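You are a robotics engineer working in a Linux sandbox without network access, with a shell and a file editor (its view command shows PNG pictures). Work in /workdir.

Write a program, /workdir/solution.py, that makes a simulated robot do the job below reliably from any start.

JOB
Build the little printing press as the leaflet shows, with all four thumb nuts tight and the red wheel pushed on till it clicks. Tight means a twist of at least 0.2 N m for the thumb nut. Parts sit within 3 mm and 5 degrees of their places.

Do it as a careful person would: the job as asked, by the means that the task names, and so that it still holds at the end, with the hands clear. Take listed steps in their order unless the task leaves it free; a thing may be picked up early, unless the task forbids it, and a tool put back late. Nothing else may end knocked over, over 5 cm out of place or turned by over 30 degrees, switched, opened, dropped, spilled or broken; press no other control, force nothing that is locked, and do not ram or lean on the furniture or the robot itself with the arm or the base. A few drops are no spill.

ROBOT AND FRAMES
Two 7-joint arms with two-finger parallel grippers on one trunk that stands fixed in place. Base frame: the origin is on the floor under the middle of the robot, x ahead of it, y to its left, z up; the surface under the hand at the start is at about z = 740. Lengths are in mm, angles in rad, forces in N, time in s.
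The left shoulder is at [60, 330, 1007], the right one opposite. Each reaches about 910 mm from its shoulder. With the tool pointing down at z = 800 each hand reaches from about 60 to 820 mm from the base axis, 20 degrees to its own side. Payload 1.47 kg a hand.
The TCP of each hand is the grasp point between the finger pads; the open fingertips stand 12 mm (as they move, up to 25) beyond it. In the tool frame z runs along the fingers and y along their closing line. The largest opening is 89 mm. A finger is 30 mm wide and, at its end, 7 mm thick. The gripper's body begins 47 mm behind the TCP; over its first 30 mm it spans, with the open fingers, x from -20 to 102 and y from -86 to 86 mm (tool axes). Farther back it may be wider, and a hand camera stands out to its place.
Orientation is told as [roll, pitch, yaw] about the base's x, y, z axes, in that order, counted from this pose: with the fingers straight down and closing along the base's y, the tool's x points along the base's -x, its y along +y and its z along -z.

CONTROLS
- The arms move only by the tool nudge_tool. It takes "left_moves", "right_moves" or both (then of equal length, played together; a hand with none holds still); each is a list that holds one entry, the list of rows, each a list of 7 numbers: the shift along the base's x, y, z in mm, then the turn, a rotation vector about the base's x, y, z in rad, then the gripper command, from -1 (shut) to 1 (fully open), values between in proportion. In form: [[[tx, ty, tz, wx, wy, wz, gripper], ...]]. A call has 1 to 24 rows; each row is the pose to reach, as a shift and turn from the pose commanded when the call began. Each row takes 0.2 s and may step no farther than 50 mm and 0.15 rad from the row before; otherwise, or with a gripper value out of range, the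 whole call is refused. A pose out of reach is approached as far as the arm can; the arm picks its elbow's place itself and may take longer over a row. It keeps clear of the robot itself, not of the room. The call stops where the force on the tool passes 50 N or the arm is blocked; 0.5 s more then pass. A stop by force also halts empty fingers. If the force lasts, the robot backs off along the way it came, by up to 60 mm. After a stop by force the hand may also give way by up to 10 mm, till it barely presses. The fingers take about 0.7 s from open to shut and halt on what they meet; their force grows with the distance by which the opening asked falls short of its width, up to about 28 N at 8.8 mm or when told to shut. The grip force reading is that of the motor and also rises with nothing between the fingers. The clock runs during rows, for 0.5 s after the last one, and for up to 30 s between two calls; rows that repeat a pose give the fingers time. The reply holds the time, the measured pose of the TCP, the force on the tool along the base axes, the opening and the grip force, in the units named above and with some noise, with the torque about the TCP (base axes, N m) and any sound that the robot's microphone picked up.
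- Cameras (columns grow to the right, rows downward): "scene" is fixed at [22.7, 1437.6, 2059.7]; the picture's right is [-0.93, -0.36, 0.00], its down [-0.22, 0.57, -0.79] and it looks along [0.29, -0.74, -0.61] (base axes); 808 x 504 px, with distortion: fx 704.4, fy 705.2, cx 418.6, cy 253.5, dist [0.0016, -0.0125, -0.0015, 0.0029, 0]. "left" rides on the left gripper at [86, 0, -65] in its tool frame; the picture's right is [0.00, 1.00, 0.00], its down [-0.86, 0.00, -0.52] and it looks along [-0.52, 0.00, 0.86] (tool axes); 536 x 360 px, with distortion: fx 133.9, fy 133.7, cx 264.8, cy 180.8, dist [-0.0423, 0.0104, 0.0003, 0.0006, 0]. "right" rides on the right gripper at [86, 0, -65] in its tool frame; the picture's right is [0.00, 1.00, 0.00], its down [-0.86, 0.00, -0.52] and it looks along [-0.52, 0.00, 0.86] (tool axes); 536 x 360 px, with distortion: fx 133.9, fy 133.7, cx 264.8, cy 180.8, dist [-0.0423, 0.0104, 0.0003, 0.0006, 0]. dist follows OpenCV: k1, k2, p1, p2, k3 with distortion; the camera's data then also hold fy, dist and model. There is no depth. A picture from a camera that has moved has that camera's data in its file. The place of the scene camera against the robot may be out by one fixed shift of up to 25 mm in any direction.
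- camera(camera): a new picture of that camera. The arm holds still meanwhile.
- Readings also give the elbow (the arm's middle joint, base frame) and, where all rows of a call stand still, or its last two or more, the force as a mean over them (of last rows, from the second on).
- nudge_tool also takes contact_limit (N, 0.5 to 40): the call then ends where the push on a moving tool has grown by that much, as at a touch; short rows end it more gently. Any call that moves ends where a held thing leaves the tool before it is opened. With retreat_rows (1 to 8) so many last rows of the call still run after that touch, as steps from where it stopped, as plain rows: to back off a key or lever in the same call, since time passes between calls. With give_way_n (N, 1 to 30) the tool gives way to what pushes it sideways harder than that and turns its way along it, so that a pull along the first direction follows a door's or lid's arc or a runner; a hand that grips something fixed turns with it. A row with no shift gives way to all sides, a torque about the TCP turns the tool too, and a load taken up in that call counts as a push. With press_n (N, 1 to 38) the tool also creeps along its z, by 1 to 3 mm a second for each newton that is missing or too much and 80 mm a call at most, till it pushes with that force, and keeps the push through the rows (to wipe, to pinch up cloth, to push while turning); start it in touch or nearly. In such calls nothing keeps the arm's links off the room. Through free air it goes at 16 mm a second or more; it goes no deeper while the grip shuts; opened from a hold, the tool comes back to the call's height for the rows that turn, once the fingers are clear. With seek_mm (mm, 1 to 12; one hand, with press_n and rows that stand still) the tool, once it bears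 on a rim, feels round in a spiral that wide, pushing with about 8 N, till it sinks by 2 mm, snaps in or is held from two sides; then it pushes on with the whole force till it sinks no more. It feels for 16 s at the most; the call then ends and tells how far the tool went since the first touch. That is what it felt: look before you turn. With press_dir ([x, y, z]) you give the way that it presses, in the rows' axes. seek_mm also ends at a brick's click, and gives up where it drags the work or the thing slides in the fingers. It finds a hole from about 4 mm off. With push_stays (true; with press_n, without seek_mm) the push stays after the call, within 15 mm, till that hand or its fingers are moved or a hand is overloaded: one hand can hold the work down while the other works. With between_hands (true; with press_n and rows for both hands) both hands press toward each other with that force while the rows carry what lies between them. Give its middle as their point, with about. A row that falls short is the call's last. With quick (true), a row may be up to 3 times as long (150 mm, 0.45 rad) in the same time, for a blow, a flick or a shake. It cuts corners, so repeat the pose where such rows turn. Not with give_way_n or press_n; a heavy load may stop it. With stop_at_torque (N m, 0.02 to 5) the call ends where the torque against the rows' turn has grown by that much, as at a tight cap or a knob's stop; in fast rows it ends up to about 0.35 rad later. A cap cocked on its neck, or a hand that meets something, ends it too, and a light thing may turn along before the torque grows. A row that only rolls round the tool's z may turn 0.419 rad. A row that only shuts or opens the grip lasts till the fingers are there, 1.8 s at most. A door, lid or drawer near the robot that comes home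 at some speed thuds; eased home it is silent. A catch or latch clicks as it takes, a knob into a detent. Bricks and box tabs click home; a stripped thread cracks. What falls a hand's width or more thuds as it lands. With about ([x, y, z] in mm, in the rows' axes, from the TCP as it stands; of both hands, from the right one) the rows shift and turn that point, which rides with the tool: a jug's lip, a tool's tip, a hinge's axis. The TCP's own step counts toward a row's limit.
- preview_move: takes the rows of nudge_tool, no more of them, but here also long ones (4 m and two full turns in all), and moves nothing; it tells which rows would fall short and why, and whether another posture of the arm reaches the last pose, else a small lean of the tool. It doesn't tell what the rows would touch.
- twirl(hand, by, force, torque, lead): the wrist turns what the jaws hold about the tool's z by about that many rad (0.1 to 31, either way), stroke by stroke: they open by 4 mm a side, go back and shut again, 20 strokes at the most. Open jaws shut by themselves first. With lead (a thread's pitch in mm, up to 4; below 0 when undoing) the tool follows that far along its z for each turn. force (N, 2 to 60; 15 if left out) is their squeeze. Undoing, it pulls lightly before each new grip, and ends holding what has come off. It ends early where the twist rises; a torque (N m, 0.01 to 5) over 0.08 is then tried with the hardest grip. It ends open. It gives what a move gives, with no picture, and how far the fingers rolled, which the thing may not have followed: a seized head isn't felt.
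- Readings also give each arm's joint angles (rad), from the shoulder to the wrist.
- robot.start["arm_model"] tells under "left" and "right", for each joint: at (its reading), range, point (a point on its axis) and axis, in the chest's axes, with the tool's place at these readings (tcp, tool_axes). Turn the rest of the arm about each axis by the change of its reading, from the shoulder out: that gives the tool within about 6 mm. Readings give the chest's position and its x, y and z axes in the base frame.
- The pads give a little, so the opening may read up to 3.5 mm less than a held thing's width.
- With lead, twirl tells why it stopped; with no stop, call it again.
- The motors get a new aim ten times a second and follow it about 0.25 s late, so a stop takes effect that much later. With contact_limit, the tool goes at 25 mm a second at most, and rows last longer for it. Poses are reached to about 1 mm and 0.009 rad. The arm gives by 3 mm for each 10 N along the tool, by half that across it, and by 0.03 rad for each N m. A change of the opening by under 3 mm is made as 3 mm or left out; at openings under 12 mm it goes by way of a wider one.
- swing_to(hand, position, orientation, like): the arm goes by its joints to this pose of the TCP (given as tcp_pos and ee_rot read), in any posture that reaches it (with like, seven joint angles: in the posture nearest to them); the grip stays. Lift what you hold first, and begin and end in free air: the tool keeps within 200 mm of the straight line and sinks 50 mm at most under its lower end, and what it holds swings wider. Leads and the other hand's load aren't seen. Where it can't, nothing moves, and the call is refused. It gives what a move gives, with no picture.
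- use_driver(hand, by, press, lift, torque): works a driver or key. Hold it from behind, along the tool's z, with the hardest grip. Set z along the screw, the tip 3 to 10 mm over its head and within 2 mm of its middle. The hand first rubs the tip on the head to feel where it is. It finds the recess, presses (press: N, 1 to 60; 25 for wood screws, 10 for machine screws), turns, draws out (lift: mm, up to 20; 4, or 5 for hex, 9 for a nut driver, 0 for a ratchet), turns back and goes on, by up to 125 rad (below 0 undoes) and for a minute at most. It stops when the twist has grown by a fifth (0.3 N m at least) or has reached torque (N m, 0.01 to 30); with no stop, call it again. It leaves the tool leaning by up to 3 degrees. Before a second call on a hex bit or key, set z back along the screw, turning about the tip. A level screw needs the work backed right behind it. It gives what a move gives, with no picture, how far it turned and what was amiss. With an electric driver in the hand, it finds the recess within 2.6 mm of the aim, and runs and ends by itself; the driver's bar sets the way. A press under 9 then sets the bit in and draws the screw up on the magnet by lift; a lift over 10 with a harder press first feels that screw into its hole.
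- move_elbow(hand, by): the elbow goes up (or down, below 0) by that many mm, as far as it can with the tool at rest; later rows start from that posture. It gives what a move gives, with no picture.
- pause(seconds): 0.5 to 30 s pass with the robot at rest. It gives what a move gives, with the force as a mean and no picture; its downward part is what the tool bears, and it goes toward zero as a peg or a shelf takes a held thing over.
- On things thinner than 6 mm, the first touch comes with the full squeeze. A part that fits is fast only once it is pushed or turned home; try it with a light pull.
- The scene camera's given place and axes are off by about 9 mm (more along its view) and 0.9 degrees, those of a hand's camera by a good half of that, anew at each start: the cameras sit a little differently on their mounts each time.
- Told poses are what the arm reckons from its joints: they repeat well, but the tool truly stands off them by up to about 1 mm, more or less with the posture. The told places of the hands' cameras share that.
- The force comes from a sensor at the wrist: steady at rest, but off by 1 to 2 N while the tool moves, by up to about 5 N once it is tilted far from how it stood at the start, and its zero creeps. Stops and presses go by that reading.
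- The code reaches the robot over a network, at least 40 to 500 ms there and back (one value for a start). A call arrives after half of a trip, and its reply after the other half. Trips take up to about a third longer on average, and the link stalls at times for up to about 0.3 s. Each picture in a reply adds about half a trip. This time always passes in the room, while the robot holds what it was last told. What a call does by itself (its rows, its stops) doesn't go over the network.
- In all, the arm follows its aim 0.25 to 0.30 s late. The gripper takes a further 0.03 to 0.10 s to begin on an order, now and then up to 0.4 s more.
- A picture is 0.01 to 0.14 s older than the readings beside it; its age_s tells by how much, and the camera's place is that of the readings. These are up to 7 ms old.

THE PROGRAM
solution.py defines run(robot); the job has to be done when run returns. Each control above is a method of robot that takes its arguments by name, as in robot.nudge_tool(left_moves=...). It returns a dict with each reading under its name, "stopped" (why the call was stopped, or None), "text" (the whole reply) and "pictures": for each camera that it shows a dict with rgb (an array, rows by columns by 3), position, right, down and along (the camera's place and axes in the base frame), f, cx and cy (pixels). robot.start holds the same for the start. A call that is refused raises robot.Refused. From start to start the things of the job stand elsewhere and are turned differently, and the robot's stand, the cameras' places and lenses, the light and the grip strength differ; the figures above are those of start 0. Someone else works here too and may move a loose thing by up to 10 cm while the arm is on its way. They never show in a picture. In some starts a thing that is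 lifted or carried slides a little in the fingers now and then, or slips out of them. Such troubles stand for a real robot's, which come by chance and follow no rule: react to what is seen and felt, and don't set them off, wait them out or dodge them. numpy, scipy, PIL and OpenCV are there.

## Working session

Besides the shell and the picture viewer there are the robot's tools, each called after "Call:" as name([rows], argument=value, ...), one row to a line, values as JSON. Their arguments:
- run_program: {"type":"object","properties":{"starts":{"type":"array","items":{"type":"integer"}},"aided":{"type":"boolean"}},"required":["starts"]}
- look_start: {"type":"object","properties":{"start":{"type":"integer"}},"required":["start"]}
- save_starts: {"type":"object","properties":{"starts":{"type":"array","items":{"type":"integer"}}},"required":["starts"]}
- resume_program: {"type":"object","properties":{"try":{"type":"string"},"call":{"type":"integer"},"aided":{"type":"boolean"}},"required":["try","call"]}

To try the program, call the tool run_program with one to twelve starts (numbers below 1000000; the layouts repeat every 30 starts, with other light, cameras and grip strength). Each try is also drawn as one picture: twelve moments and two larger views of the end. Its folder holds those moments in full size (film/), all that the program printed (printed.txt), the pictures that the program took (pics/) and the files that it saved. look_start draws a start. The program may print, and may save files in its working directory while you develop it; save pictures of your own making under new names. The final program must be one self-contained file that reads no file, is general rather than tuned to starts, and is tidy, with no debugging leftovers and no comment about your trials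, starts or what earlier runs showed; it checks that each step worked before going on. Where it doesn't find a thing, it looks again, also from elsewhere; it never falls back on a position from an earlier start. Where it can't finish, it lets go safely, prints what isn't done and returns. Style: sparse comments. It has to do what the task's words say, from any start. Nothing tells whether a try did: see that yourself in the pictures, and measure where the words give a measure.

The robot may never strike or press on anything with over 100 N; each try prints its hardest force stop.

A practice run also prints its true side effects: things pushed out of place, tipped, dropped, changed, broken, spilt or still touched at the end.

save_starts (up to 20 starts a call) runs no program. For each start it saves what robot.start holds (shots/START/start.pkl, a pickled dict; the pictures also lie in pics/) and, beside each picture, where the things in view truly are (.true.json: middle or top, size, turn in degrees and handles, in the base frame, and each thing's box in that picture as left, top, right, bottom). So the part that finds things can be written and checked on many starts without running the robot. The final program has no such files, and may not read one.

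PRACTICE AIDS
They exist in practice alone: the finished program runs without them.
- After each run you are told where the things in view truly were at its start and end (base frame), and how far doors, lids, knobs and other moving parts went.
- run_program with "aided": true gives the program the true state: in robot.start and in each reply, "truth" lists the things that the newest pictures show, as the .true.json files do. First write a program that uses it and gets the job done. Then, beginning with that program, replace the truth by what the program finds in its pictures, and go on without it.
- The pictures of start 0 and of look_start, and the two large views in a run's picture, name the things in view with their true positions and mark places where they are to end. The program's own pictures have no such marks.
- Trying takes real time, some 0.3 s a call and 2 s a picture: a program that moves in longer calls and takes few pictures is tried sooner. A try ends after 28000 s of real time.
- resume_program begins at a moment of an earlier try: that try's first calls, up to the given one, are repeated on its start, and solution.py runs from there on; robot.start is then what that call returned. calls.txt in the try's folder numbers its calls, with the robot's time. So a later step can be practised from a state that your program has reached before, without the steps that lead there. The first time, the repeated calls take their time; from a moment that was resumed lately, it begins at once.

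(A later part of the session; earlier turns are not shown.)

View /workdir/pics/a.png

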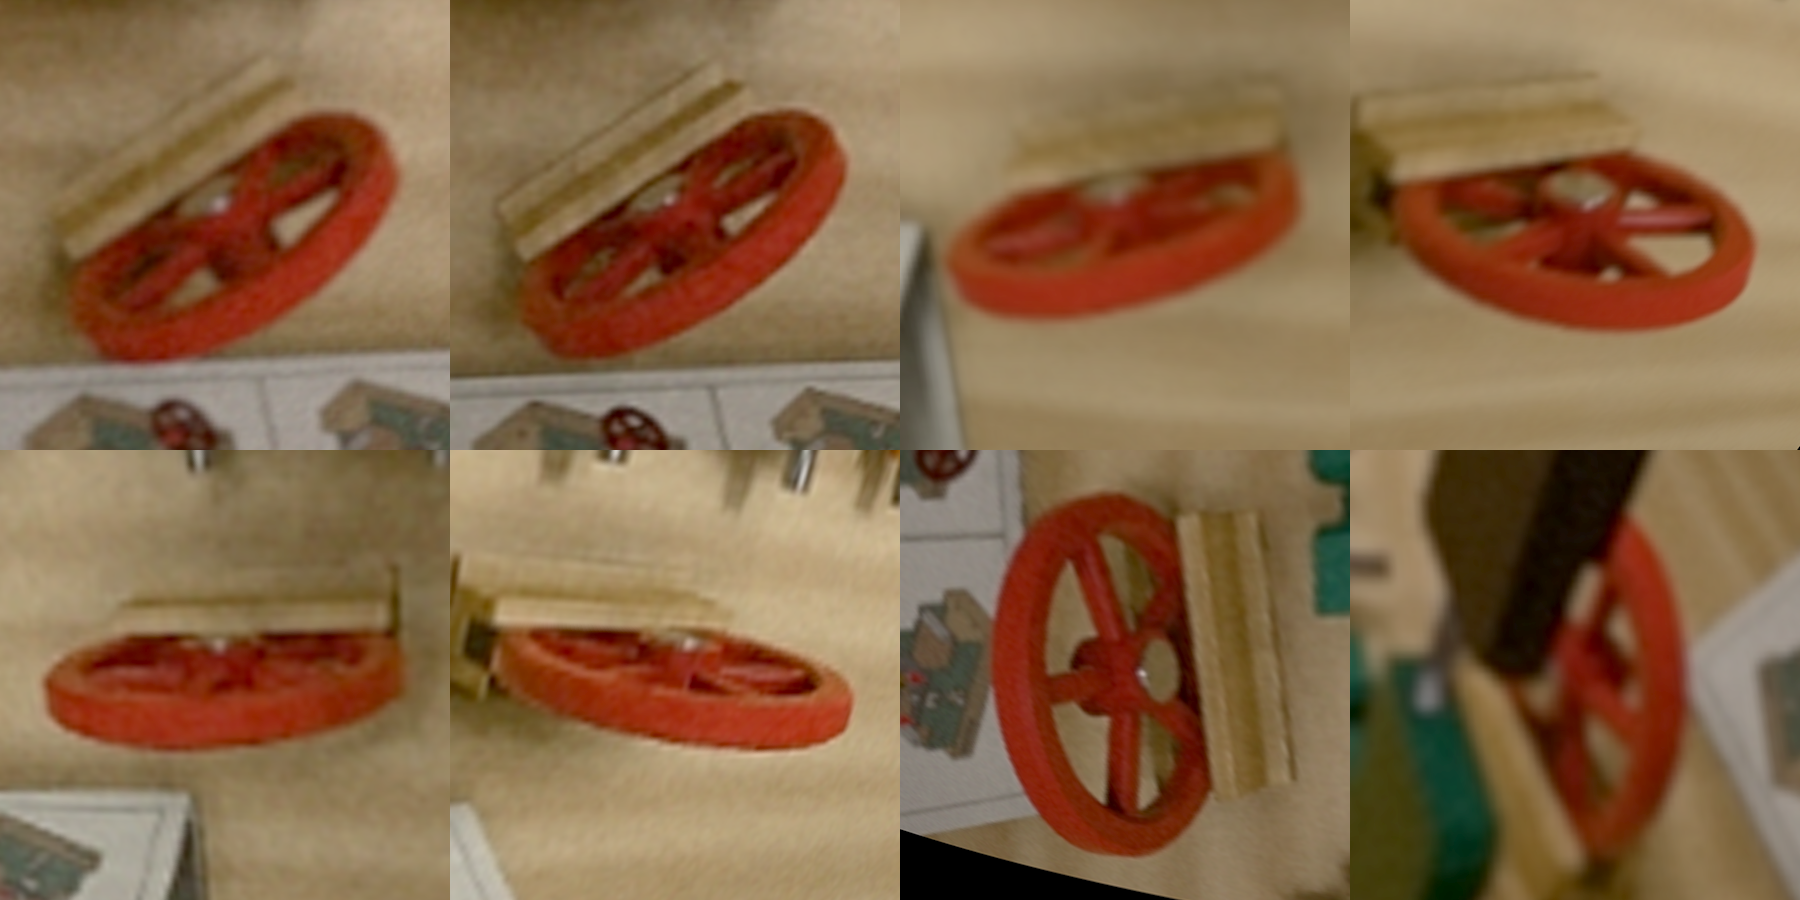

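```bash
cd /workdir/dev; wc -l src/*.py *.py; cat src/a_math.py src/b_solid.py src/c_parts.py
```

```text
    71 src/a_math.py
    90 src/b_solid.py
    79 src/c_parts.py
   173 src/d_arm.py
   164 src/e_eye.py
   138 src/g_plan.py
    56 src/h_rig.py
    17 b1.py
    26 b2.py
    38 base.py
     6 build.py
   103 bundle.py
    39 dv.py
    20 e1.py
    77 fitdev.py
    34 geo.py
    34 m_frame.py
    27 m_frames.py
    26 m_grip.py
    40 m_parts.py
    30 m_wheel.py
    17 mont.py
    29 shots.py
     6 sub.py
    10 t1.py
     9 t2.py
    11 t3.py
     2 t4.py
    11 t_cal.py
    40 t_col.py
    30 t_ik.py
    17 t_leaf.py
    21 t_plan.py
    15 t_plot.py
    16 t_rest.py
    21 t_z.py
    18 truthworld.py
     8 x1.py
     9 x2.py
    12 x3.py
    18 x4.py
    27 x5.py
    13 x6.py
    31 x_prec.py
    42 x_survey.py
    46 x_survey2.py
   118 xlib.py
  1885 total
"""Builds the proof press: bearings, rollers, bed, bridges, thumb nuts and hand wheel."""
import functools
import itertools

import cv2
import numpy as np
from scipy.spatial.transform import Rotation

EX, EY, EZ = np.eye(3)
DOWN = np.diag([-1.0, 1.0, -1.0])
TABLE = 740.0
HANDS = ("left", "right")
OPEN = 88.8
REACH = 643.0
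HOVER = 55.0


def vec(*a):
    return np.array(a, float)


def unit(v):
    return v / np.maximum(np.linalg.norm(v, axis=-1, keepdims=True), 1e-12)


def rot(v):
    return cv2.Rodrigues(np.asarray(v, float))[0]


def rotvec(R):
    return Rotation.from_matrix(R).as_rotvec()


def wrap(a, period=2 * np.pi):
    return (a + period / 2) % period - period / 2


def pose(p=(0, 0, 0), R=np.eye(3)):
    T = np.eye(4)
    T[:3, :3], T[:3, 3] = R, p
    return T


def flat(x, y, z, yaw=0.0):
    return pose((x, y, z), rot(EZ * yaw))


def inv(T):
    return pose(-T[:3, :3].T @ T[:3, 3], T[:3, :3].T)


def apply(T, P):
    return np.asarray(P, float) @ T[:3, :3].T + T[:3, 3]


def twist(d):
    return pose(d[:3], rot(d[3:]))


def shifted(T, d):
    return pose(T[:3, 3] + d, T[:3, :3])


def heading(T):
    return float(np.arctan2(T[1, 0], T[0, 0]))


def apart(A, B):
    return float(np.linalg.norm(A[:3, 3] - B[:3, 3])), float(np.linalg.norm(rotvec(A[:3, :3] @ B[:3, :3].T)))


# ---------------------------------------------------------------- shapes

def prism(outline, axis, lo, hi, stuff):
    """A convex outline in the two other axes, drawn out along `axis`."""
    outline = np.array(outline, float)
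    return np.array([np.insert(outline, axis, v, axis=1) for v in (lo, hi)]), stuff


def box(x, y, z, stuff):
    return prism([(x[0], y[0]), (x[1], y[0]), (x[1], y[1]), (x[0], y[1])], 2, *z, stuff)


def rod(radius, axis, lo, hi, stuff, at=(0, 0), sides=24):
    a = np.arange(sides) * 2 * np.pi / sides
    return prism(np.c_[np.cos(a), np.sin(a)] * radius + at, axis, lo, hi, stuff)


def moved(pieces, T):
    return [(apply(T, rings), stuff) for rings, stuff in pieces]


class Solid:
    """A union of convex pieces, with sample points along their edges."""

    def __init__(self, pieces, step=2.0):
        self.pieces = pieces
        self.stuff = np.array([stuff for _, stuff in pieces] + [""])
        self.corners = np.concatenate([rings.reshape(-1, 3) for rings, _ in pieces])
        self.low, self.high = self.corners.min(0), self.corners.max(0)
        self.middle = (self.low + self.high) / 2
        self.radius = np.linalg.norm(self.corners - self.middle, axis=1).max()
        normals, levels, edges, self.first, corner, face = [], [], [], [], 0, 0
        for (a, b), _ in pieces:
            n, i = len(a), np.arange(len(a))
            j = np.roll(i, -1)
            N = unit(np.vstack([np.cross(a[j] - a, b - a), np.cross(a[1] - a[0], a[2] - a[0]),
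                                np.cross(b[1] - b[0], b[2] - b[0])]))
            on = np.vstack([a, a[0], b[0]])
            N *= np.sign(np.sum(N * (on - (a.mean(0) + b.mean(0)) / 2), 1))[:, None]
            normals.append(N)
            levels.append(np.sum(N * on, 1))
            edges.append(np.vstack([np.c_[i, j, i, 0 * i + n], np.c_[i + n, j + n, i, 0 * i + n + 1],
                                    np.c_[j, j + n, i, j]]) + (corner, corner, face, face))
            self.first.append(face)
            corner, face = corner + 2 * n, face + n + 2
        self.normals, self.levels, edges = np.vstack(normals), np.concatenate(levels), np.vstack(edges)
        count = np.linalg.norm(self.corners[edges[:, 0]] - self.corners[edges[:, 1]], axis=1) // step + 1
        share = np.concatenate([(np.arange(c) + 0.5) / c for c in count])[:, None]
        edges = np.repeat(edges, count.astype(int), 0)
        a, b = self.corners[edges[:, 0]], self.corners[edges[:, 1]]
        points = a + (b - a) * share
        bare = self.distances(points) > -0.05
        self.points, self.tangents, self.flanks = points[bare], unit(b - a)[bare], self.normals[edges[bare, 2:]]
        self.probes = np.vstack([self.corners, self.points[::2]])

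    def cast(self, origin, rays):
        """Range, piece and face normal at the first hit of each ray."""
        slope = (rays @ self.normals.T).astype(np.float32)
        slope[np.abs(slope) < 1e-7] = 1e-7
        t = (self.levels - self.normals @ origin).astype(np.float32) / slope
        entering = np.where(slope < 0, t, -np.inf)
        near = np.maximum.reduceat(entering, self.first, axis=1)
        far = np.minimum.reduceat(np.where(slope > 0, t, np.inf), self.first, axis=1)
        near[(near >= far) | (near <= 0)] = np.inf
        piece, reach = near.argmin(1), near.min(1)
        face = (entering == reach[:, None]).argmax(1)
        return reach, np.where(np.isfinite(reach), piece, -1), self.normals[face]

    def distances(self, P):
        """A lower bound of each point's distance, negative inside."""
        return np.maximum.reduceat(P @ self.normals.T - self.levels, self.first, axis=1).min(1)

    def distance(self, P, cap):
        return self.distances(P[np.all((P > self.low - cap) & (P < self.high + cap), 1)]).min(initial=cap)


def clearance(movers, obstacles, cap):
    """The least distance, up to `cap`, between two lists of (solid, pose)."""
    least = cap
    for A, TA in movers:
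        lowest = apply(TA, A.corners)[:, 2].min()
        least = min(least, lowest - TABLE)
        for B, TB in obstacles:
            if np.linalg.norm(apply(TA, A.middle) - apply(TB, B.middle)) < A.radius + B.radius + cap \
                    and lowest < apply(TB, B.corners)[:, 2].max() + cap:
                M = inv(TB) @ TA
                least = min(least, B.distance(apply(M, A.probes), cap), A.distance(apply(inv(M), B.probes), cap))
    return least




# ---------------------------------------------------------------- the gripper and the kit

def fingertip(gap):
    return np.sqrt(55 ** 2 - (gap / 2 - 9) ** 2) - 29.9


@functools.lru_cache(None)
def gripper(gap):
    g, t = gap / 2, fingertip(gap)
    pieces = [prism([(-20, -47), (30, -47), (38, -90), (38, -170), (-38, -170), (-38, -100)], 1, -50, 50, "hand"),
              box((-55, -30), (-18, 18), (-113, -77), "hand"),
              rod(48, 2, -280, -165, "hand", sides=8)]
    for s in (-1, 1):
        finger = [(g, t), (g + 7, t), (g + 32, t - 58), (g + 32, t - 66), (g + 20, t - 66), (g, t - 42)]
        links = [(g + 5, t - 44), (g + 30, t - 54), (g + 42, t - 70), (g + 42, t - 80), (45, -100), (14, -76)]
        pieces += [prism(np.array(finger) * (s, 1), 0, -15, 15, "hand"),
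                   prism(np.array(links) * (s, 1), 0, -17, 17, "hand")]
    camera = [box((76, 110), (-16, 16), (-98, -55), "hand"),
              prism([(30, -110), (80, -78), (92, -95), (30, -130)], 1, -14, 14, "hand")]
    return Solid(pieces + camera, 4.0), Solid(pieces[:1] + pieces[3:], 50.0)


def frame_pieces():
    half = [[(10.4, 50), (54, 50), (54, 128), (13.4, 128), (10.4, 123)],
            [(53, 50), (75.6, 50), (75.6, 84), (72.6, 88), (53, 88)],
            [(74, 50), (86, 50), (86, 69), (74, 69)],
            [(84.4, 50), (104, 50), (104, 88), (87.4, 88), (84.4, 84)]]
    pieces = [box((-72, 72), (-123, 123), (0, 41), "wood")]
    for x in (-60, 60):
        pieces.append(box((x - 6, x + 6), (-104, 104), (39, 51), "green"))
        for s in (-1, 1):
            pieces += [prism(np.array(o) * (s, 1), 0, x - 6, x + 6, "green") for o in half]
            pieces.append(rod(3, 2, 127, 151, "steel", (x, s * 42), 12))
    return pieces


def bearing_pieces(floor, leg, stuff):
    """An H in plan; `leg` is the outline of one side of its U, without the flanges' outer edge."""
    pieces = [box((-9.3, 9.3), (-5.1, 5.1), floor, stuff)]
    top = max(z for _, z in leg)
    for s in (-1, 1):
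        pieces.append(prism(np.array(leg + [(9.8, top), (9.8, 0)]) * (s, 1), 0, -6.5, 6.5, stuff))
        for x in ((-9.3, -6.5), (6.5, 9.3)):
            pieces.append(prism(np.array(leg + [(15, top), (15, 0)]) * (s, 1), 0, *x, stuff))
    return pieces


def roller_pieces(radius, length, stuff, thick, end=-71):
    return [rod(radius, 0, -length, length, stuff, sides=32), rod(thick, 0, end, 71, "steel", sides=12)]


def wheel_pieces():
    a = np.arange(31) * np.pi / 15
    u = np.c_[np.cos(a), np.sin(a)]
    pieces = [rod(11.5, 0, -11, 11, "red"), rod(8, 0, -11.3, -10, "steel", sides=16)]
    pieces += [prism([p * 43, p * 52.5, q * 52.5, q * 43], 0, -6, 6, "red") for p, q in zip(u, u[1:])]
    for k in range(5):
        pieces += moved([rod(4.3, 2, 8, 45, "red", sides=8)], pose(R=rot(EX * k * 0.4 * np.pi)))
    return pieces


FRAME = Solid(frame_pieces())
SHAPES = {
    "bronze bearing": bearing_pieces((0, 8), [(5.1, 0), (5.1, 16.3), (8.2, 20)], "bronze"),
    "drive roller": roller_pieces(18, 49.5, "steel", 5, -99) + [rod(9, 0, -79, -73, "steel", sides=12)],
    "guide roller": roller_pieces(9, 52.3, "orange", 4),
    "bed": [box((-53, 53), (-110, 110), (0, 6), "brown")] + [box((-40, 40), y, (6, 22), "steel") for y in ((-110, -98), (98, 110))],
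    "top roller": roller_pieces(20, 49.5, "black", 4.7),
    "white bearing": bearing_pieces((13, 26), [(5.1, 0), (5.1, 26)], "white"),
    "bridge": [box((-10, 10), (-54, 54), (0, 8), "black"), rod(6.8, 2, 7, 26, "steel", sides=16)]
    + [rod(4.1, 2, 7, 8.02, "hole", (0, y), 12) for y in (-42, 42)],
    "thumb nut": [rod(12.5, 2, 0, 15, "yellow"), rod(3.1, 2, 14, 15.02, "hole", sides=12)],
    "wheel": wheel_pieces(),
}
LEAFLET = Solid([prism([(203, 0), (400, 0), (400, 340), (295, 340)], 1, -280, 280, "paper")], 12.0)
ROLLER_REST = Solid([box((-41, 41), (-127, 127), (0, 11), "wood")], 5.0)
WHEEL_REST = Solid([box((-23, 23), (-46, 46), (0, 30), "wood")], 5.0)
```

```bash
cd /workdir/dev; cat src/d_arm.py src/e_eye.py
```

```text
# ---------------------------------------------------------------- arms

class Trouble(Exception):
    """A step did not go as planned."""


def stance(T):
    """A tool pose as position, lean (a level rotation vector) and yaw."""
    axis = np.cross(-EZ, T[:3, 2])
    lean = unit(axis) * np.arctan2(np.linalg.norm(axis), -T[2, 2])
    return np.r_[T[:3, 3], lean[:2], heading(rot(-lean) @ T[:3, :3] @ DOWN)]


def tool_pose(s):
    return pose(s[:3], rot((s[3], s[4], 0)) @ rot(EZ * s[5]) @ DOWN)


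def spread(way, pace):
    """Poses along straight legs between stances, each leg eased in and out."""
    poses = []
    for a, b in zip(way, way[1:]):
        d = b - a
        size = max(np.linalg.norm(d[:3]) / 48, (np.linalg.norm(d[3:5]) + abs(d[5])) / 0.145) / pace
        if size > 1e-3:
            steps = np.ones(int(size) + 2 if size > 0.3 else 1)
            steps[[0, -1]] = 0.5
            poses += [tool_pose(a + d * s) for s in np.cumsum(steps) / steps.sum()]
    return poses


class Arm:
    def __init__(self, rig, hand):
        self.rig, self.hand = rig, hand
        model, chest = rig.reading["arm_model"][hand], vec(*rig.reading["chest position"])
        self.zero, self.limits = np.array(model["at"]), np.array(model["range"])
        self.pivots, self.axes = np.array(model["point"]) + chest, unit(np.array(model["axis"]))
        self.tool = pose(np.array(model["tcp"]) + chest, np.array(model["tool_axes"]).T)
        self.shoulder = self.pivots[0]
        self.side = np.sign(self.shoulder[1])
        self.asked = OPEN
        self.mount = np.eye(4)

    def get(self, name):
        return np.array(self.rig.reading[f"{self.hand}_{name}"], float)

    @property
    def T(self):
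        return pose(self.get("tcp_pos"), Rotation.from_euler("xyz", self.get("ee_rot")).as_matrix() @ DOWN)

    @property
    def q(self):
        return self.get("joint angles")

    @property
    def gap(self):
        return float(np.clip(self.get("finger_gap"), 0, OPEN))

    def chain(self, q):
        R, t, axes, pivots = np.eye(3), np.zeros(3), [], []
        for axis, pivot, angle in zip(self.axes, self.pivots, q - self.zero):
            axes.append(R @ axis)
            pivots.append(R @ pivot + t)
            turn = rot(axis * angle)
            t, R = t + R @ (pivot - turn @ pivot), R @ turn
        return pose(t, R) @ self.tool, np.array(axes), np.array(pivots)

    def stretch(self, T):
        """How far the wrist would be from the shoulder."""
        back = T[..., :3, 3] - 246.8 * T[..., :3, 2] - self.shoulder
        along = np.sum(back * T[..., :3, 2], -1)
        return np.hypot(along, np.sqrt(np.maximum(np.sum(back ** 2, -1) - along ** 2, 0)) - 76)

    def solve(self, q, T, free=1.0):
        """The least joint motion that brings the tool to T, as the robot would make it."""
        scale = vec(1e-3, 1e-3, 1e-3, 0.3, 0.3, 0.3)
        for _ in range(10):
            now, axes, pivots = self.chain(q)
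            error = np.r_[T[:3, 3] - now[:3, 3], cv2.Rodrigues(T[:3, :3] @ now[:3, :3].T)[0][:, 0]] * scale
            if np.abs(error).max() < 5e-4:
                return q, pivots[4] - np.arange(0, 300, 30)[:, None] * axes[4]
            J = np.vstack([np.cross(axes, now[:3, 3] - pivots).T, axes.T]) * scale[:, None] * free
            q = q + J.T @ np.linalg.solve(J @ J.T + 1e-5 * np.eye(6), error)
        return q, None

    def follow(self, q, poses, obstacles=()):
        """The joint angles after these poses, or None if the arm can't follow them."""
        low, high = np.minimum(self.limits[:, 0] + 0.07, self.q - 0.1), np.maximum(self.limits[:, 1] - 0.07, self.q + 0.1)
        for T in poses:
            q, forearm = self.solve(q, T)
            if forearm is None or np.any(q < low) or np.any(q > high) \
                    or not 250 < np.linalg.norm(forearm[0] - self.shoulder) < REACH + 3:
                return None
            lowest = forearm[:, 2].min() - TABLE
            if lowest < 80 or lowest < 300 and any(B.distance(apply(inv(TB), forearm), 80) < 70 for B, TB in obstacles):
                return None
        return q

    def upright(self, T, obstacles=()):
        """Joint angles for this pose with the elbow on top, or None."""
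        s = stance(T)
        q = vec(np.arctan2(s[1] - self.shoulder[1], s[0] - self.shoulder[0]), 0.2, 0, 1.6, 0, 1.0, 0)
        seed, axes, _ = self.chain(q)
        q[6] = np.sign(axes[6, 2]) * wrap(s[5] - stance(seed)[5])
        a = stance(self.chain(q)[0])
        s[5] = a[5] + wrap(s[5] - a[5])
        for share in (0.35, 0.7, 1.0):
            q, _ = self.solve(q, tool_pose(a + (s - a) * share), vec(1, 1, 0, 1, 1, 1, 1))
        q[6] = wrap(q[6])
        return self.follow(q, [T], obstacles)

    def raised(self, s, height):
        s = np.r_[s[:2], max(height, s[2]), s[3:]]
        for _ in range(40):
            if self.stretch(tool_pose(s)) <= REACH:
                break
            s[:2] -= 5 * unit(s[:2] - self.shoulder[:2])
        return s

    def route(self, here, q, goal, body, obstacles):
        """Poses that take `body` (solids riding on the tool) clear of everything to `goal`, and the joints there."""
        def room(T):
            return clearance([(S, T @ M) for S, M in body], obstacles, 14)

        a, b = stance(here), stance(goal)
        turn = wrap(b[5] - a[5])
        ends = [(here[:3, 3], room(here) - 1.5), (goal[:3, 3], room(goal) - 1.5)]
        for b[5] in (a[5] + turn, a[5] + turn - np.copysign(2 * np.pi, turn)):
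            for rise in (None, 0, 30, 60, 100, 150, 210):
                height = max(a[2], b[2]) + (rise or 0)
                way = [a, b] if rise is None else [a, self.raised(a, height), self.raised(b, height), b]
                if all(room(T) >= min([12] + [r + 0.2 * max(0, np.linalg.norm(T[:2, 3] - p[:2]) - 8) for p, r in ends])
                       for T in spread(way, 0.35)):
                    poses = spread(way, 0.7 if len(body) > 1 else 1.0)
                    after = self.follow(q, poses, obstacles)
                    if after is not None:
                        return poses, after
                    if rise:
                        break
        return None

    def send(self, poses, gaps=None, origin=None, **mode):
        """Runs rows through these poses; False if they were cut short."""
        origin = self.T if origin is None else origin
        gaps = np.broadcast_to(self.asked if gaps is None else gaps, len(poses))
        done = 0
        while done < len(poses):
            rows = []
            for T, gap in zip(poses[done:done + 24], gaps[done:]):
                turn = rotvec(T[:3, :3] @ origin[:3, :3].T)
                if np.linalg.norm(turn) > 2.6:
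                    break
                rows.append(np.r_[T[:3, 3] - origin[:3, 3], turn, np.clip(2 * gap / OPEN - 1, -1, 1)].tolist())
            done += len(rows)
            origin, self.asked = poses[done - 1], float(gaps[done - 1])
            reply = self.rig.call("nudge_tool", **{f"{self.hand}_moves": [rows]}, **mode)
            if reply["stopped"] or "out of reach" in reply["text"]:
                return False
        return True

    def line(self, goal, pace=0.6, **mode):
        a, b = stance(self.T), stance(goal)
        b[5] = a[5] + wrap(b[5] - a[5])
        return self.send(spread([a, b], pace) + [goal], **mode)

    def jaws(self, gap):
        self.send([self.T], gap)

    def swing(self, T):
        q = self.upright(T)
        self.rig.call("swing_to", hand=self.hand, position=T[:3, 3].tolist(), like=q.tolist(),
                      orientation=Rotation.from_matrix(T[:3, :3] @ DOWN).as_euler("xyz").tolist())


# ---------------------------------------------------------------- seeing

class View:
    """One picture of a hand camera."""

    def __init__(self, picture, arm):
        self.arm, self.tool, self.gap = arm, arm.T, arm.gap
        u, _, v = np.linalg.svd(np.array([picture["right"], picture["down"], picture["along"]], float).T)
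        self.told = pose(picture["position"], u @ v)
        self.focal = vec(picture["f"], picture.get("fy", picture["f"]))
        self.centre = vec(picture["cx"], picture["cy"])
        self.lens = np.array(picture.get("dist", np.zeros(5)), float)
        self.rgb = np.asarray(picture["rgb"], np.float32) / 255
        self.linear = self.rgb ** 2.2
        self.size = vec(self.rgb.shape[1], self.centre[1] + 0.74 * self.focal[1])
        self.fingers = (gripper(round(self.gap))[1], self.tool)

    @property
    def T(self):
        return self.told @ self.arm.mount

    def project(self, Q):
        """Pixels of points that are given in the camera's frame."""
        k1, k2, p1, p2, k3 = self.lens
        z = np.maximum(Q[..., 2], 1.0)
        x, y = Q[..., 0] / z, Q[..., 1] / z
        r2 = x * x + y * y
        f = 1 + r2 * (k1 + r2 * (k2 + r2 * k3))
        return np.stack([x * f + 2 * p1 * x * y + p2 * (r2 + 2 * x * x),
                         y * f + p1 * (r2 + 2 * y * y) + 2 * p2 * x * y], -1) * self.focal + self.centre

    def inside(self, uv, border=5):
        return np.all((uv > border) & (uv < self.size - border), -1)

    def rays(self, uv):
        K = np.array([[self.focal[0], 0, self.centre[0]], [0, self.focal[1], self.centre[1]], [0, 0, 1]])
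        n = cv2.undistortPointsIter(np.asarray(uv, float).reshape(-1, 1, 2), K, self.lens, None, None, (3, 20, 1e-6))
        return unit(np.c_[n[:, 0], np.ones(len(n))] @ self.T[:3, :3].T)

    def on_level(self, uv, z):
        rays = self.rays(uv)
        return self.T[:3, 3] + rays * ((z - self.T[2, 3]) / np.minimum(rays[:, 2], -1e-3))[:, None]

    def hidden(self, P, others):
        """Which of these points lie behind the fingers or other solids."""
        eye, hidden = self.T[:3, 3], np.zeros(len(P), bool)
        rays, ranges = unit(P - eye), np.linalg.norm(P - eye, axis=1)
        for S, T in [self.fingers, *others]:
            offset = apply(T, S.middle) - eye
            near = ~hidden & (np.linalg.norm(np.cross(rays, offset), axis=1) < S.radius) \
                & (ranges > np.linalg.norm(offset) - S.radius)
            if near.any():
                hidden[near] = S.cast(apply(inv(T), eye), rays[near] @ T[:3, :3])[0] < ranges[near] - 1.0
        return hidden

    def edges(self, S, M, others, most=350):
        """The clean visible edges of S at pose M in the camera's frame: points, pixels, outward normals, stuffs."""
        eye = inv(M)[:3, 3]
        facing = np.einsum("nij,nj->ni", S.flanks, S.points - eye) < 0
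        sharp = np.sum(S.flanks[:, 0] * S.flanks[:, 1], 1) < 0.8
        Q = apply(M, S.points)
        i = np.nonzero(((facing[:, 0] != facing[:, 1]) | facing[:, 0] & sharp) & self.inside(self.project(Q)))[0]
        i = i[::max(1, len(i) // (3 * most), int(0.5 * np.linalg.norm(eye - S.middle) / self.focal[0]))]
        ranges = np.linalg.norm(Q[i], axis=1)
        across = np.cross(unit(S.points[i] - eye), S.tangents[i])
        keep = (S.cast(eye, unit(S.points[i] - eye))[0] > ranges - 0.4) & (np.linalg.norm(across, axis=1) > 0.25)
        P, along, across = S.points[i][keep], S.tangents[i][keep], unit(across[keep])
        uv = self.project(apply(M, P))
        normal = unit(self.project(apply(M, P + 0.1 * along)) - uv)[:, ::-1] * (-1, 1)
        pixel = across * (0.1 / np.sum((self.project(apply(M, P + 0.1 * across)) - uv) * normal, 1))[:, None]
        a, b, c, d = (S.cast(eye, unit(P + pixel * s - eye)) for s in (-1.5, -0.05, 0.05, 1.5))

        def same(p, q):
            smooth = (np.sum(p[2] * q[2], 1) > 0.75) & (np.abs(np.minimum(p[0], 1e4) - np.minimum(q[0], 1e4)) < 15)
            return (S.stuff[p[1]] == S.stuff[q[1]]) & ((p[1] < 0) | smooth)

        outline = S.stuff[b[1]] != S.stuff[c[1]]
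        plain = (S.stuff[a[1]] == S.stuff[b[1]]) & (S.stuff[c[1]] == S.stuff[d[1]])
        keep = np.where(outline, plain, ~same(b, c) & same(a, b) & same(c, d))
        for s in (-2, 2):
            keep[keep] = ~self.hidden(apply(self.T @ M, (P + pixel * s)[keep]), others)
        flip = b[0] > c[0]
        normal[flip] *= -1
        return P[keep], uv[keep], normal[keep], S.stuff[np.where(flip, c[1], b[1])][keep], outline[keep]

    def sample(self, image, uv):
        uv = uv.astype(np.float32)
        return cv2.remap(image, uv[..., 0], uv[..., 1], cv2.INTER_LINEAR, borderMode=cv2.BORDER_REPLICATE)

    def steps(self, uv, normal, reach):
        """Offset and strength of the likeliest colour step along each normal."""
        s = np.arange(-reach - 1, reach + 1.01, 0.25)
        line = uv[:, None] + s[:, None] * normal[:, None]
        profile = sum(self.sample(self.linear, line + k * normal[:, None, ::-1] * (-1, 1)) for k in (-1, 0, 1)) / 3
        ahead, behind, s = profile[:, 6:], profile[:, :-6], s[3:-3]
        slope = np.linalg.norm(ahead - behind, axis=2)
        contrast = np.linalg.norm(np.sqrt(ahead + 0.004) - np.sqrt(behind + 0.004), axis=2)
        peak = (slope[:, 1:-1] >= slope[:, 2:]) & (slope[:, 1:-1] > slope[:, :-2])
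        merit = peak * np.minimum(contrast[:, 1:-1], 0.25) * np.exp(-(s[1:-1] / reach) ** 2)
        row, j = np.arange(len(uv)), merit.argmax(1) + 1
        left, top, right = slope[row, j - 1], slope[row, j], slope[row, j + 1]
        offset = s[j] + np.clip(0.125 * (left - right) / np.minimum(left - 2 * top + right, -1e-9), -0.25, 0.25)
        return offset, np.clip(contrast[row, j] / 0.08, 0, 1) ** 2 * (merit.max(1) > 0)


def align(S, views, place, sigma, reaches, others=()):
    """Fits parameters so that the edges of S at place(x, k), in camera k's frame, lie on those in the pictures.

    Also tells what share of the outline was met, and the parameters' remaining spread."""
    sigma = np.array(sigma, float)
    x, support, H = np.zeros(len(sigma)), 0.0, np.eye(len(sigma))
    for reach in reaches:
        found = []
        for k, view in enumerate(views):
            P, uv, normal, _, outline = view.edges(S, place(x * sigma, k), others)
            if len(P):
                offset, weight = view.steps(uv, normal, reach)
                found.append((k, P, uv + normal * offset[:, None], normal, weight * np.where(outline, 1, 0.6), outline))
        if not found:
            return x * sigma, 0.0, sigma

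        def misses(y):
            return np.concatenate([np.sum((views[k].project(apply(place(y * sigma, k), P)) - uv) * n, 1)
                                   for k, P, uv, n, _, _ in found])

        weight, outline = (np.concatenate([f[j] for f in found]) for j in (4, 5))
        miss = misses(x)
        J = np.array([misses(x + 1e-3 * e) - miss for e in np.eye(len(x))]).T * 1e3
        step = np.zeros(len(x))
        for scale in reach * np.linspace(0.6, 0.25, 6):
            w = weight / (1 + ((miss + J @ step) / max(scale, 0.5)) ** 2) ** 2 / (0.25 * reach) ** 2 / 3
            H = J.T @ (J * w[:, None]) + np.eye(len(x))
            step = -np.linalg.solve(H, J.T @ (w * miss) + x)
        x = x + step
        support = float(np.sum(weight * np.exp(-((miss + J @ step) / 0.8) ** 2)) / (np.where(outline, 1, 0.6).sum() + 3))
    return x * sigma, support, np.sqrt(np.diag(np.linalg.inv(H))) * sigma


def nudged(T, d, about):
    """T shifted by d[:3] and turned by d[3:] about one of its points, in the base's axes."""
    R = rot(d[3:]) @ T[:3, :3]
    return pose(apply(T, about) + d[:3] - R @ about, R)


def settle(S, T, views, sigma, reaches=(3, 2, 1.5, 1.5), others=()):
    cameras = [inv(view.T) for view in views]
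    d, support, spread_ = align(S, views, lambda x, k: cameras[k] @ nudged(T, x, S.middle), sigma, reaches, others)
    return nudged(T, d, S.middle), support, spread_


def calibrate(views, F, reaches):
    """Finds the frame's pose together with the camera's true place on its hand."""
    arm = views[0].arm
    cameras = [view.T for view in views]
    sigma = [6, 6, 0.3, 0.001, 0.001, 0.03] + [4, 4, 5, 0.01, 0.01, 0.01] + [0.3, 0.3, 0.3, 1e-3, 1e-3, 1e-3] * len(views)

    def place(x, k):
        return inv(cameras[k] @ twist(x[6:12]) @ twist(x[12 + 6 * k:18 + 6 * k])) @ F @ twist(x[:6])

    x, support, _ = align(FRAME, views, place, sigma, reaches)
    arm.mount = arm.mount @ twist(x[6:12])
    return F @ twist(x[:6]), support, x
```

```bash
cd /workdir/dev; cat src/g_plan.py src/h_rig.py
```

```text
# ---------------------------------------------------------------- choosing grasps

class Kind:
    """How a sort of part looks, may be pinched and goes into the frame."""

    def __init__(self, name, seats, rise, pinches, spin=None, flips=True, drop=2, way=EZ):
        self.name, self.solid = name, Solid(SHAPES[name])
        self.seats, self.rise, self.pinches, self.spin, self.drop, self.way = seats, rise, pinches, spin, drop, way
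        spins = [np.eye(3)] if spin is None else [rot(spin * a) for a in np.radians(range(0, 360, 10))]
        self.turns = np.array([pose(R=rot(EZ * a) @ R) for a in (0, np.pi)[:1 + flips] for R in spins])
        self.grasps = []
        for centre, close, width, sinks, penalty in pinches:
            down = -EZ if abs(close @ EZ) < 0.5 else EY
            angles = np.radians(range(-180, 180, 5))
            for sign, angle, (rank, sink) in itertools.product((1, -1), angles, enumerate(sinks)):
                z = rot(close * angle) @ down
                R = np.c_[np.cross(sign * close, z), sign * close, z]
                if name == "wheel":
                    if z[0] > 0.1 and z[2] < -0.1:
                        self.grasps.append((pose(centre - 15 * np.cross(z, EY) - z * fingertip(width), R), width, abs(angle + 0.7)))
                    continue
                self.grasps.append((pose(centre + z * (sink - fingertip(width)), R), width, penalty + 0.05 * rank))
        self.holds = np.array([G for G, _, _ in self.grasps])


class Thing:
    def __init__(self, kind, T):
        self.kind, self.T, self.seat = kind, T, None

    @property
    def middle(self):
        return apply(self.T, self.kind.solid.middle)


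def bearing_pinches(z):
    return [(vec(0, 0, z), EX, 18.6, (4, 2, 0, -2, -4), 0), (vec(0, 0, z), EY, 30, (4, 1), 0.5)]


def roller_pinches(radius):
    return [(vec(0, 0, 0), EY, 2 * radius, (0.3 * radius + 0.8, 0.25 * radius), 0)]


KINDS = {kind.name: kind for kind in (
    Kind("bronze bearing", [(60, 0, 51), (-60, 0, 51)], 83, bearing_pinches(10), drop=12),
    Kind("drive roller", [(0, 0, 64)], 86, roller_pinches(18), EX, flips=False),
    Kind("guide roller", [(0, 80, 73), (0, -80, 73)], 28, roller_pinches(9), EX),
    Kind("bed", [(0, 0, 82)], 73, [(vec(0, 104, 14), EY, 12, (5.5, 3.5, 1.5, -1), 0)]),
    Kind("top roller", [(0, 0, 108)], 45, roller_pinches(20), EX),
    Kind("white bearing", [(60, 0, 100), (-60, 0, 100)], 34, bearing_pinches(18), drop=14),
    Kind("bridge", [(60, 0, 128), (-60, 0, 128)], 29,
         [(vec(0, 0, 4), EX, 20, (2, 0.5, -1), 0), (vec(0, 0, 17), EY, 13.6, (6, 3), 0.5)], drop=8),
    Kind("thumb nut", [(x, y, 136) for x in (60, -60) for y in (42, -42)], 21,
         [(vec(0, 0, 7.5), EY, 25, (4.5, 3, 1.5), 0)], EZ, flips=False),
    Kind("wheel", [(-90, 0, 64)], 27, [(vec(-5.8, 0, -0.7), EY, 23, (0,), 0)], EX, flips=False, way=-EX),
)}


class Stop:
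    """All ways for one arm to stand at a part, to take it or to leave it; checked as they are asked for."""

    def __init__(self, arm, kind, T, obstacles, rise=None, way=EZ, drop=0):
        self.arm, self.kind, self.obstacles, self.rise, self.way, self.drop = arm, kind, obstacles, rise, way, drop
        self.parts = T @ kind.turns
        self.tools = tools = self.parts @ kind.holds[:, None]
        lifted = tools.copy()
        lifted[..., :3, 3] += way * (rise or 25)
        stretch = np.maximum(arm.stretch(tools), arm.stretch(lifted))
        lean = np.arccos(np.clip(-tools[..., 2, 2], -1, 1))
        inward = np.sum(tools[..., :2, 0] * unit(arm.shoulder[:2] - tools[..., :2, 3]), -1)
        self.cost = lean ** 2 + 0.3 * lean + 0.01 * np.maximum(stretch - REACH + 20, 0) + 2 * np.maximum(inward - 0.9, 0)
        self.cost[(stretch > REACH) | (lean > 1.15)] = np.inf
        self.exact, self.known = {}, {}

    def check(self, g, v):
        tool, width = self.tools[g, v], self.kind.grasps[g][1]
        key = (round(width), *tool[:3].round(2).ravel() + 0.0)
            self.known[key] = (self.leaving if self.rise else self.taking)(tool, width)
        extra, self.exact[g, v] = self.known[key]
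        self.cost[g, v] += extra

    def room(self, gap, *tools):
        least = 5.0
        for T in tools:
            if least > 1.4:
                least = min(least, clearance([(gripper(round(gap))[0], T)], self.obstacles, 5))
        return least

    def taking(self, tool, width):
        room = self.room(width, tool, shifted(tool, 15 * EZ))
        if room > 1.4:
            for spare in (24, 16, 10):
                wide = self.room(width + spare, *(tool @ flat(0, 0, -d) for d in (0, 20, HOVER)))
                if wide > (3.5 if spare > 10 else 2):
                    if self.arm.upright(tool, self.obstacles) is not None:
                        return 0.01 * (24 - spare) + 0.04 * (10 - room - wide), width + spare
                    break
        return np.inf, None

    def leaving(self, seated, width):
        for drop in range(0, self.drop + 1, 2):
            tool = shifted(seated, self.way * drop)
            room = self.room(width + 9, tool, tool @ flat(0, 0, -18))
            if room > (2.4 if drop < self.drop else 1.4):
                room = min(room, self.room(width, tool, *(shifted(seated, self.way * self.rise * s) for s in (0.5, 1))))
                if room > 1.4 and self.arm.upright(tool, self.obstacles) is not None:
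                    return 0.02 * drop + 0.04 * (5 - room), drop
        return np.inf, None


class Plan:
    def __init__(self, cost, source, target, g, v, w):
        self.cost, self.arm, (self.hold, self.width, _) = cost, source.arm, source.kind.grasps[g]
        self.turn, self.gap = source.kind.turns[v], source.exact[g, v]
        self.goal, self.drop, self.rise, self.way = target.parts[w], target.exact[g, w], target.rise, target.way


def best_plan(pairs, patience=500):
    """The cheapest grasp that works at both stops of one of these pairs, or None."""
    penalty = np.array([p for _, _, p in pairs[0][0].kind.grasps])
    totals = np.array([a.cost.min(1) + b.cost.min(1) + penalty for a, b in pairs])
    stops = {id(stop): stop for pair in pairs for stop in pair}.values()
    before = sum(len(stop.known) for stop in stops)
    while np.isfinite(totals.min()) and sum(len(stop.known) for stop in stops) < before + patience:
        k, g = np.unravel_index(totals.argmin(), totals.shape)
        a, b = pairs[k]
        v, w = a.cost[g].argmin(), b.cost[g].argmin()
        if totals[k, g] == a.cost[g, v] + b.cost[g, w] + penalty[g]:
            if (g, v) not in a.exact:
                a.check(g, v)
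            elif (g, w) not in b.exact:
                b.check(g, w)
            else:
                return Plan(totals[k, g], a, b, g, v, w)
        totals[k, g] = a.cost[g].min() + b.cost[g].min() + penalty[g]
    return None


# ---------------------------------------------------------------- moving about the table

class Rig:
    """The robot and what it knows of the table."""

    def __init__(self, robot):
        self.robot, self.reading = robot, dict(robot.start)
        self.arms = [Arm(self, hand) for hand in HANDS]
        self.F, self.things, self.rests = None, [], []
        self.busy = None

    def call(self, name, **arguments):
        reply = getattr(self.robot, name)(**arguments)
        self.reading.update(reply)
        return reply

    def look(self, arm):
        return View(self.call("camera", camera=arm.hand)["pictures"][arm.hand], arm)

    def solids(self, *but):
        return [(FRAME, self.F)] + [(t.kind.solid, t.T) for t in self.things if t not in but]

    def obstacles(self, *but):
        return self.solids(*but) + self.rests + [(LEAFLET, self.F)]

    def park(self, arm):
        self.travel(arm, tool_pose(vec(360, 470 * arm.side, 1030, 0, 0, 1.57 * arm.side)), settle=0)
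        self.busy = None

    def use(self, arm):
        if self.busy not in (None, arm):
            self.park(self.busy)
        self.busy = arm

    def travel(self, arm, goal, gap=None, held=None, settle=2):
        """Goes through free air to `goal`: straight where the arm stays well placed, else by its joints, high up."""
        body = [(gripper(round(max(arm.gap, gap or 0)))[0], np.eye(4))] + ([(held.kind.solid, held.hold)] if held else [])
        obstacles = self.obstacles(held)
        route = arm.route(arm.T, arm.q, goal, body, obstacles)
        upright = arm.upright(goal)
        if route is None or upright is not None and np.abs(route[1] - upright)[:6].max() > (1.0 if held else 0.6):
            here, there = (tool_pose(arm.raised(stance(T), 1030)) for T in (arm.T, goal))
            start = arm.upright(there)
            up = arm.route(arm.T, arm.q, here, body, obstacles)
            down = start is not None and arm.route(there, start, goal, body, obstacles)
            if up and down:
                if up[0] and not arm.send(up[0]):
                    raise Trouble("the arm was stopped on its way up")
                arm.swing(there)
                route = arm.route(arm.T, arm.q, goal, body, obstacles) or down
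        if route is None:
            raise Trouble("there is no free way")
        if not arm.send(route[0] + [goal] * max(settle, not route[0]), gap):
            raise Trouble("the arm was stopped on its way")
```

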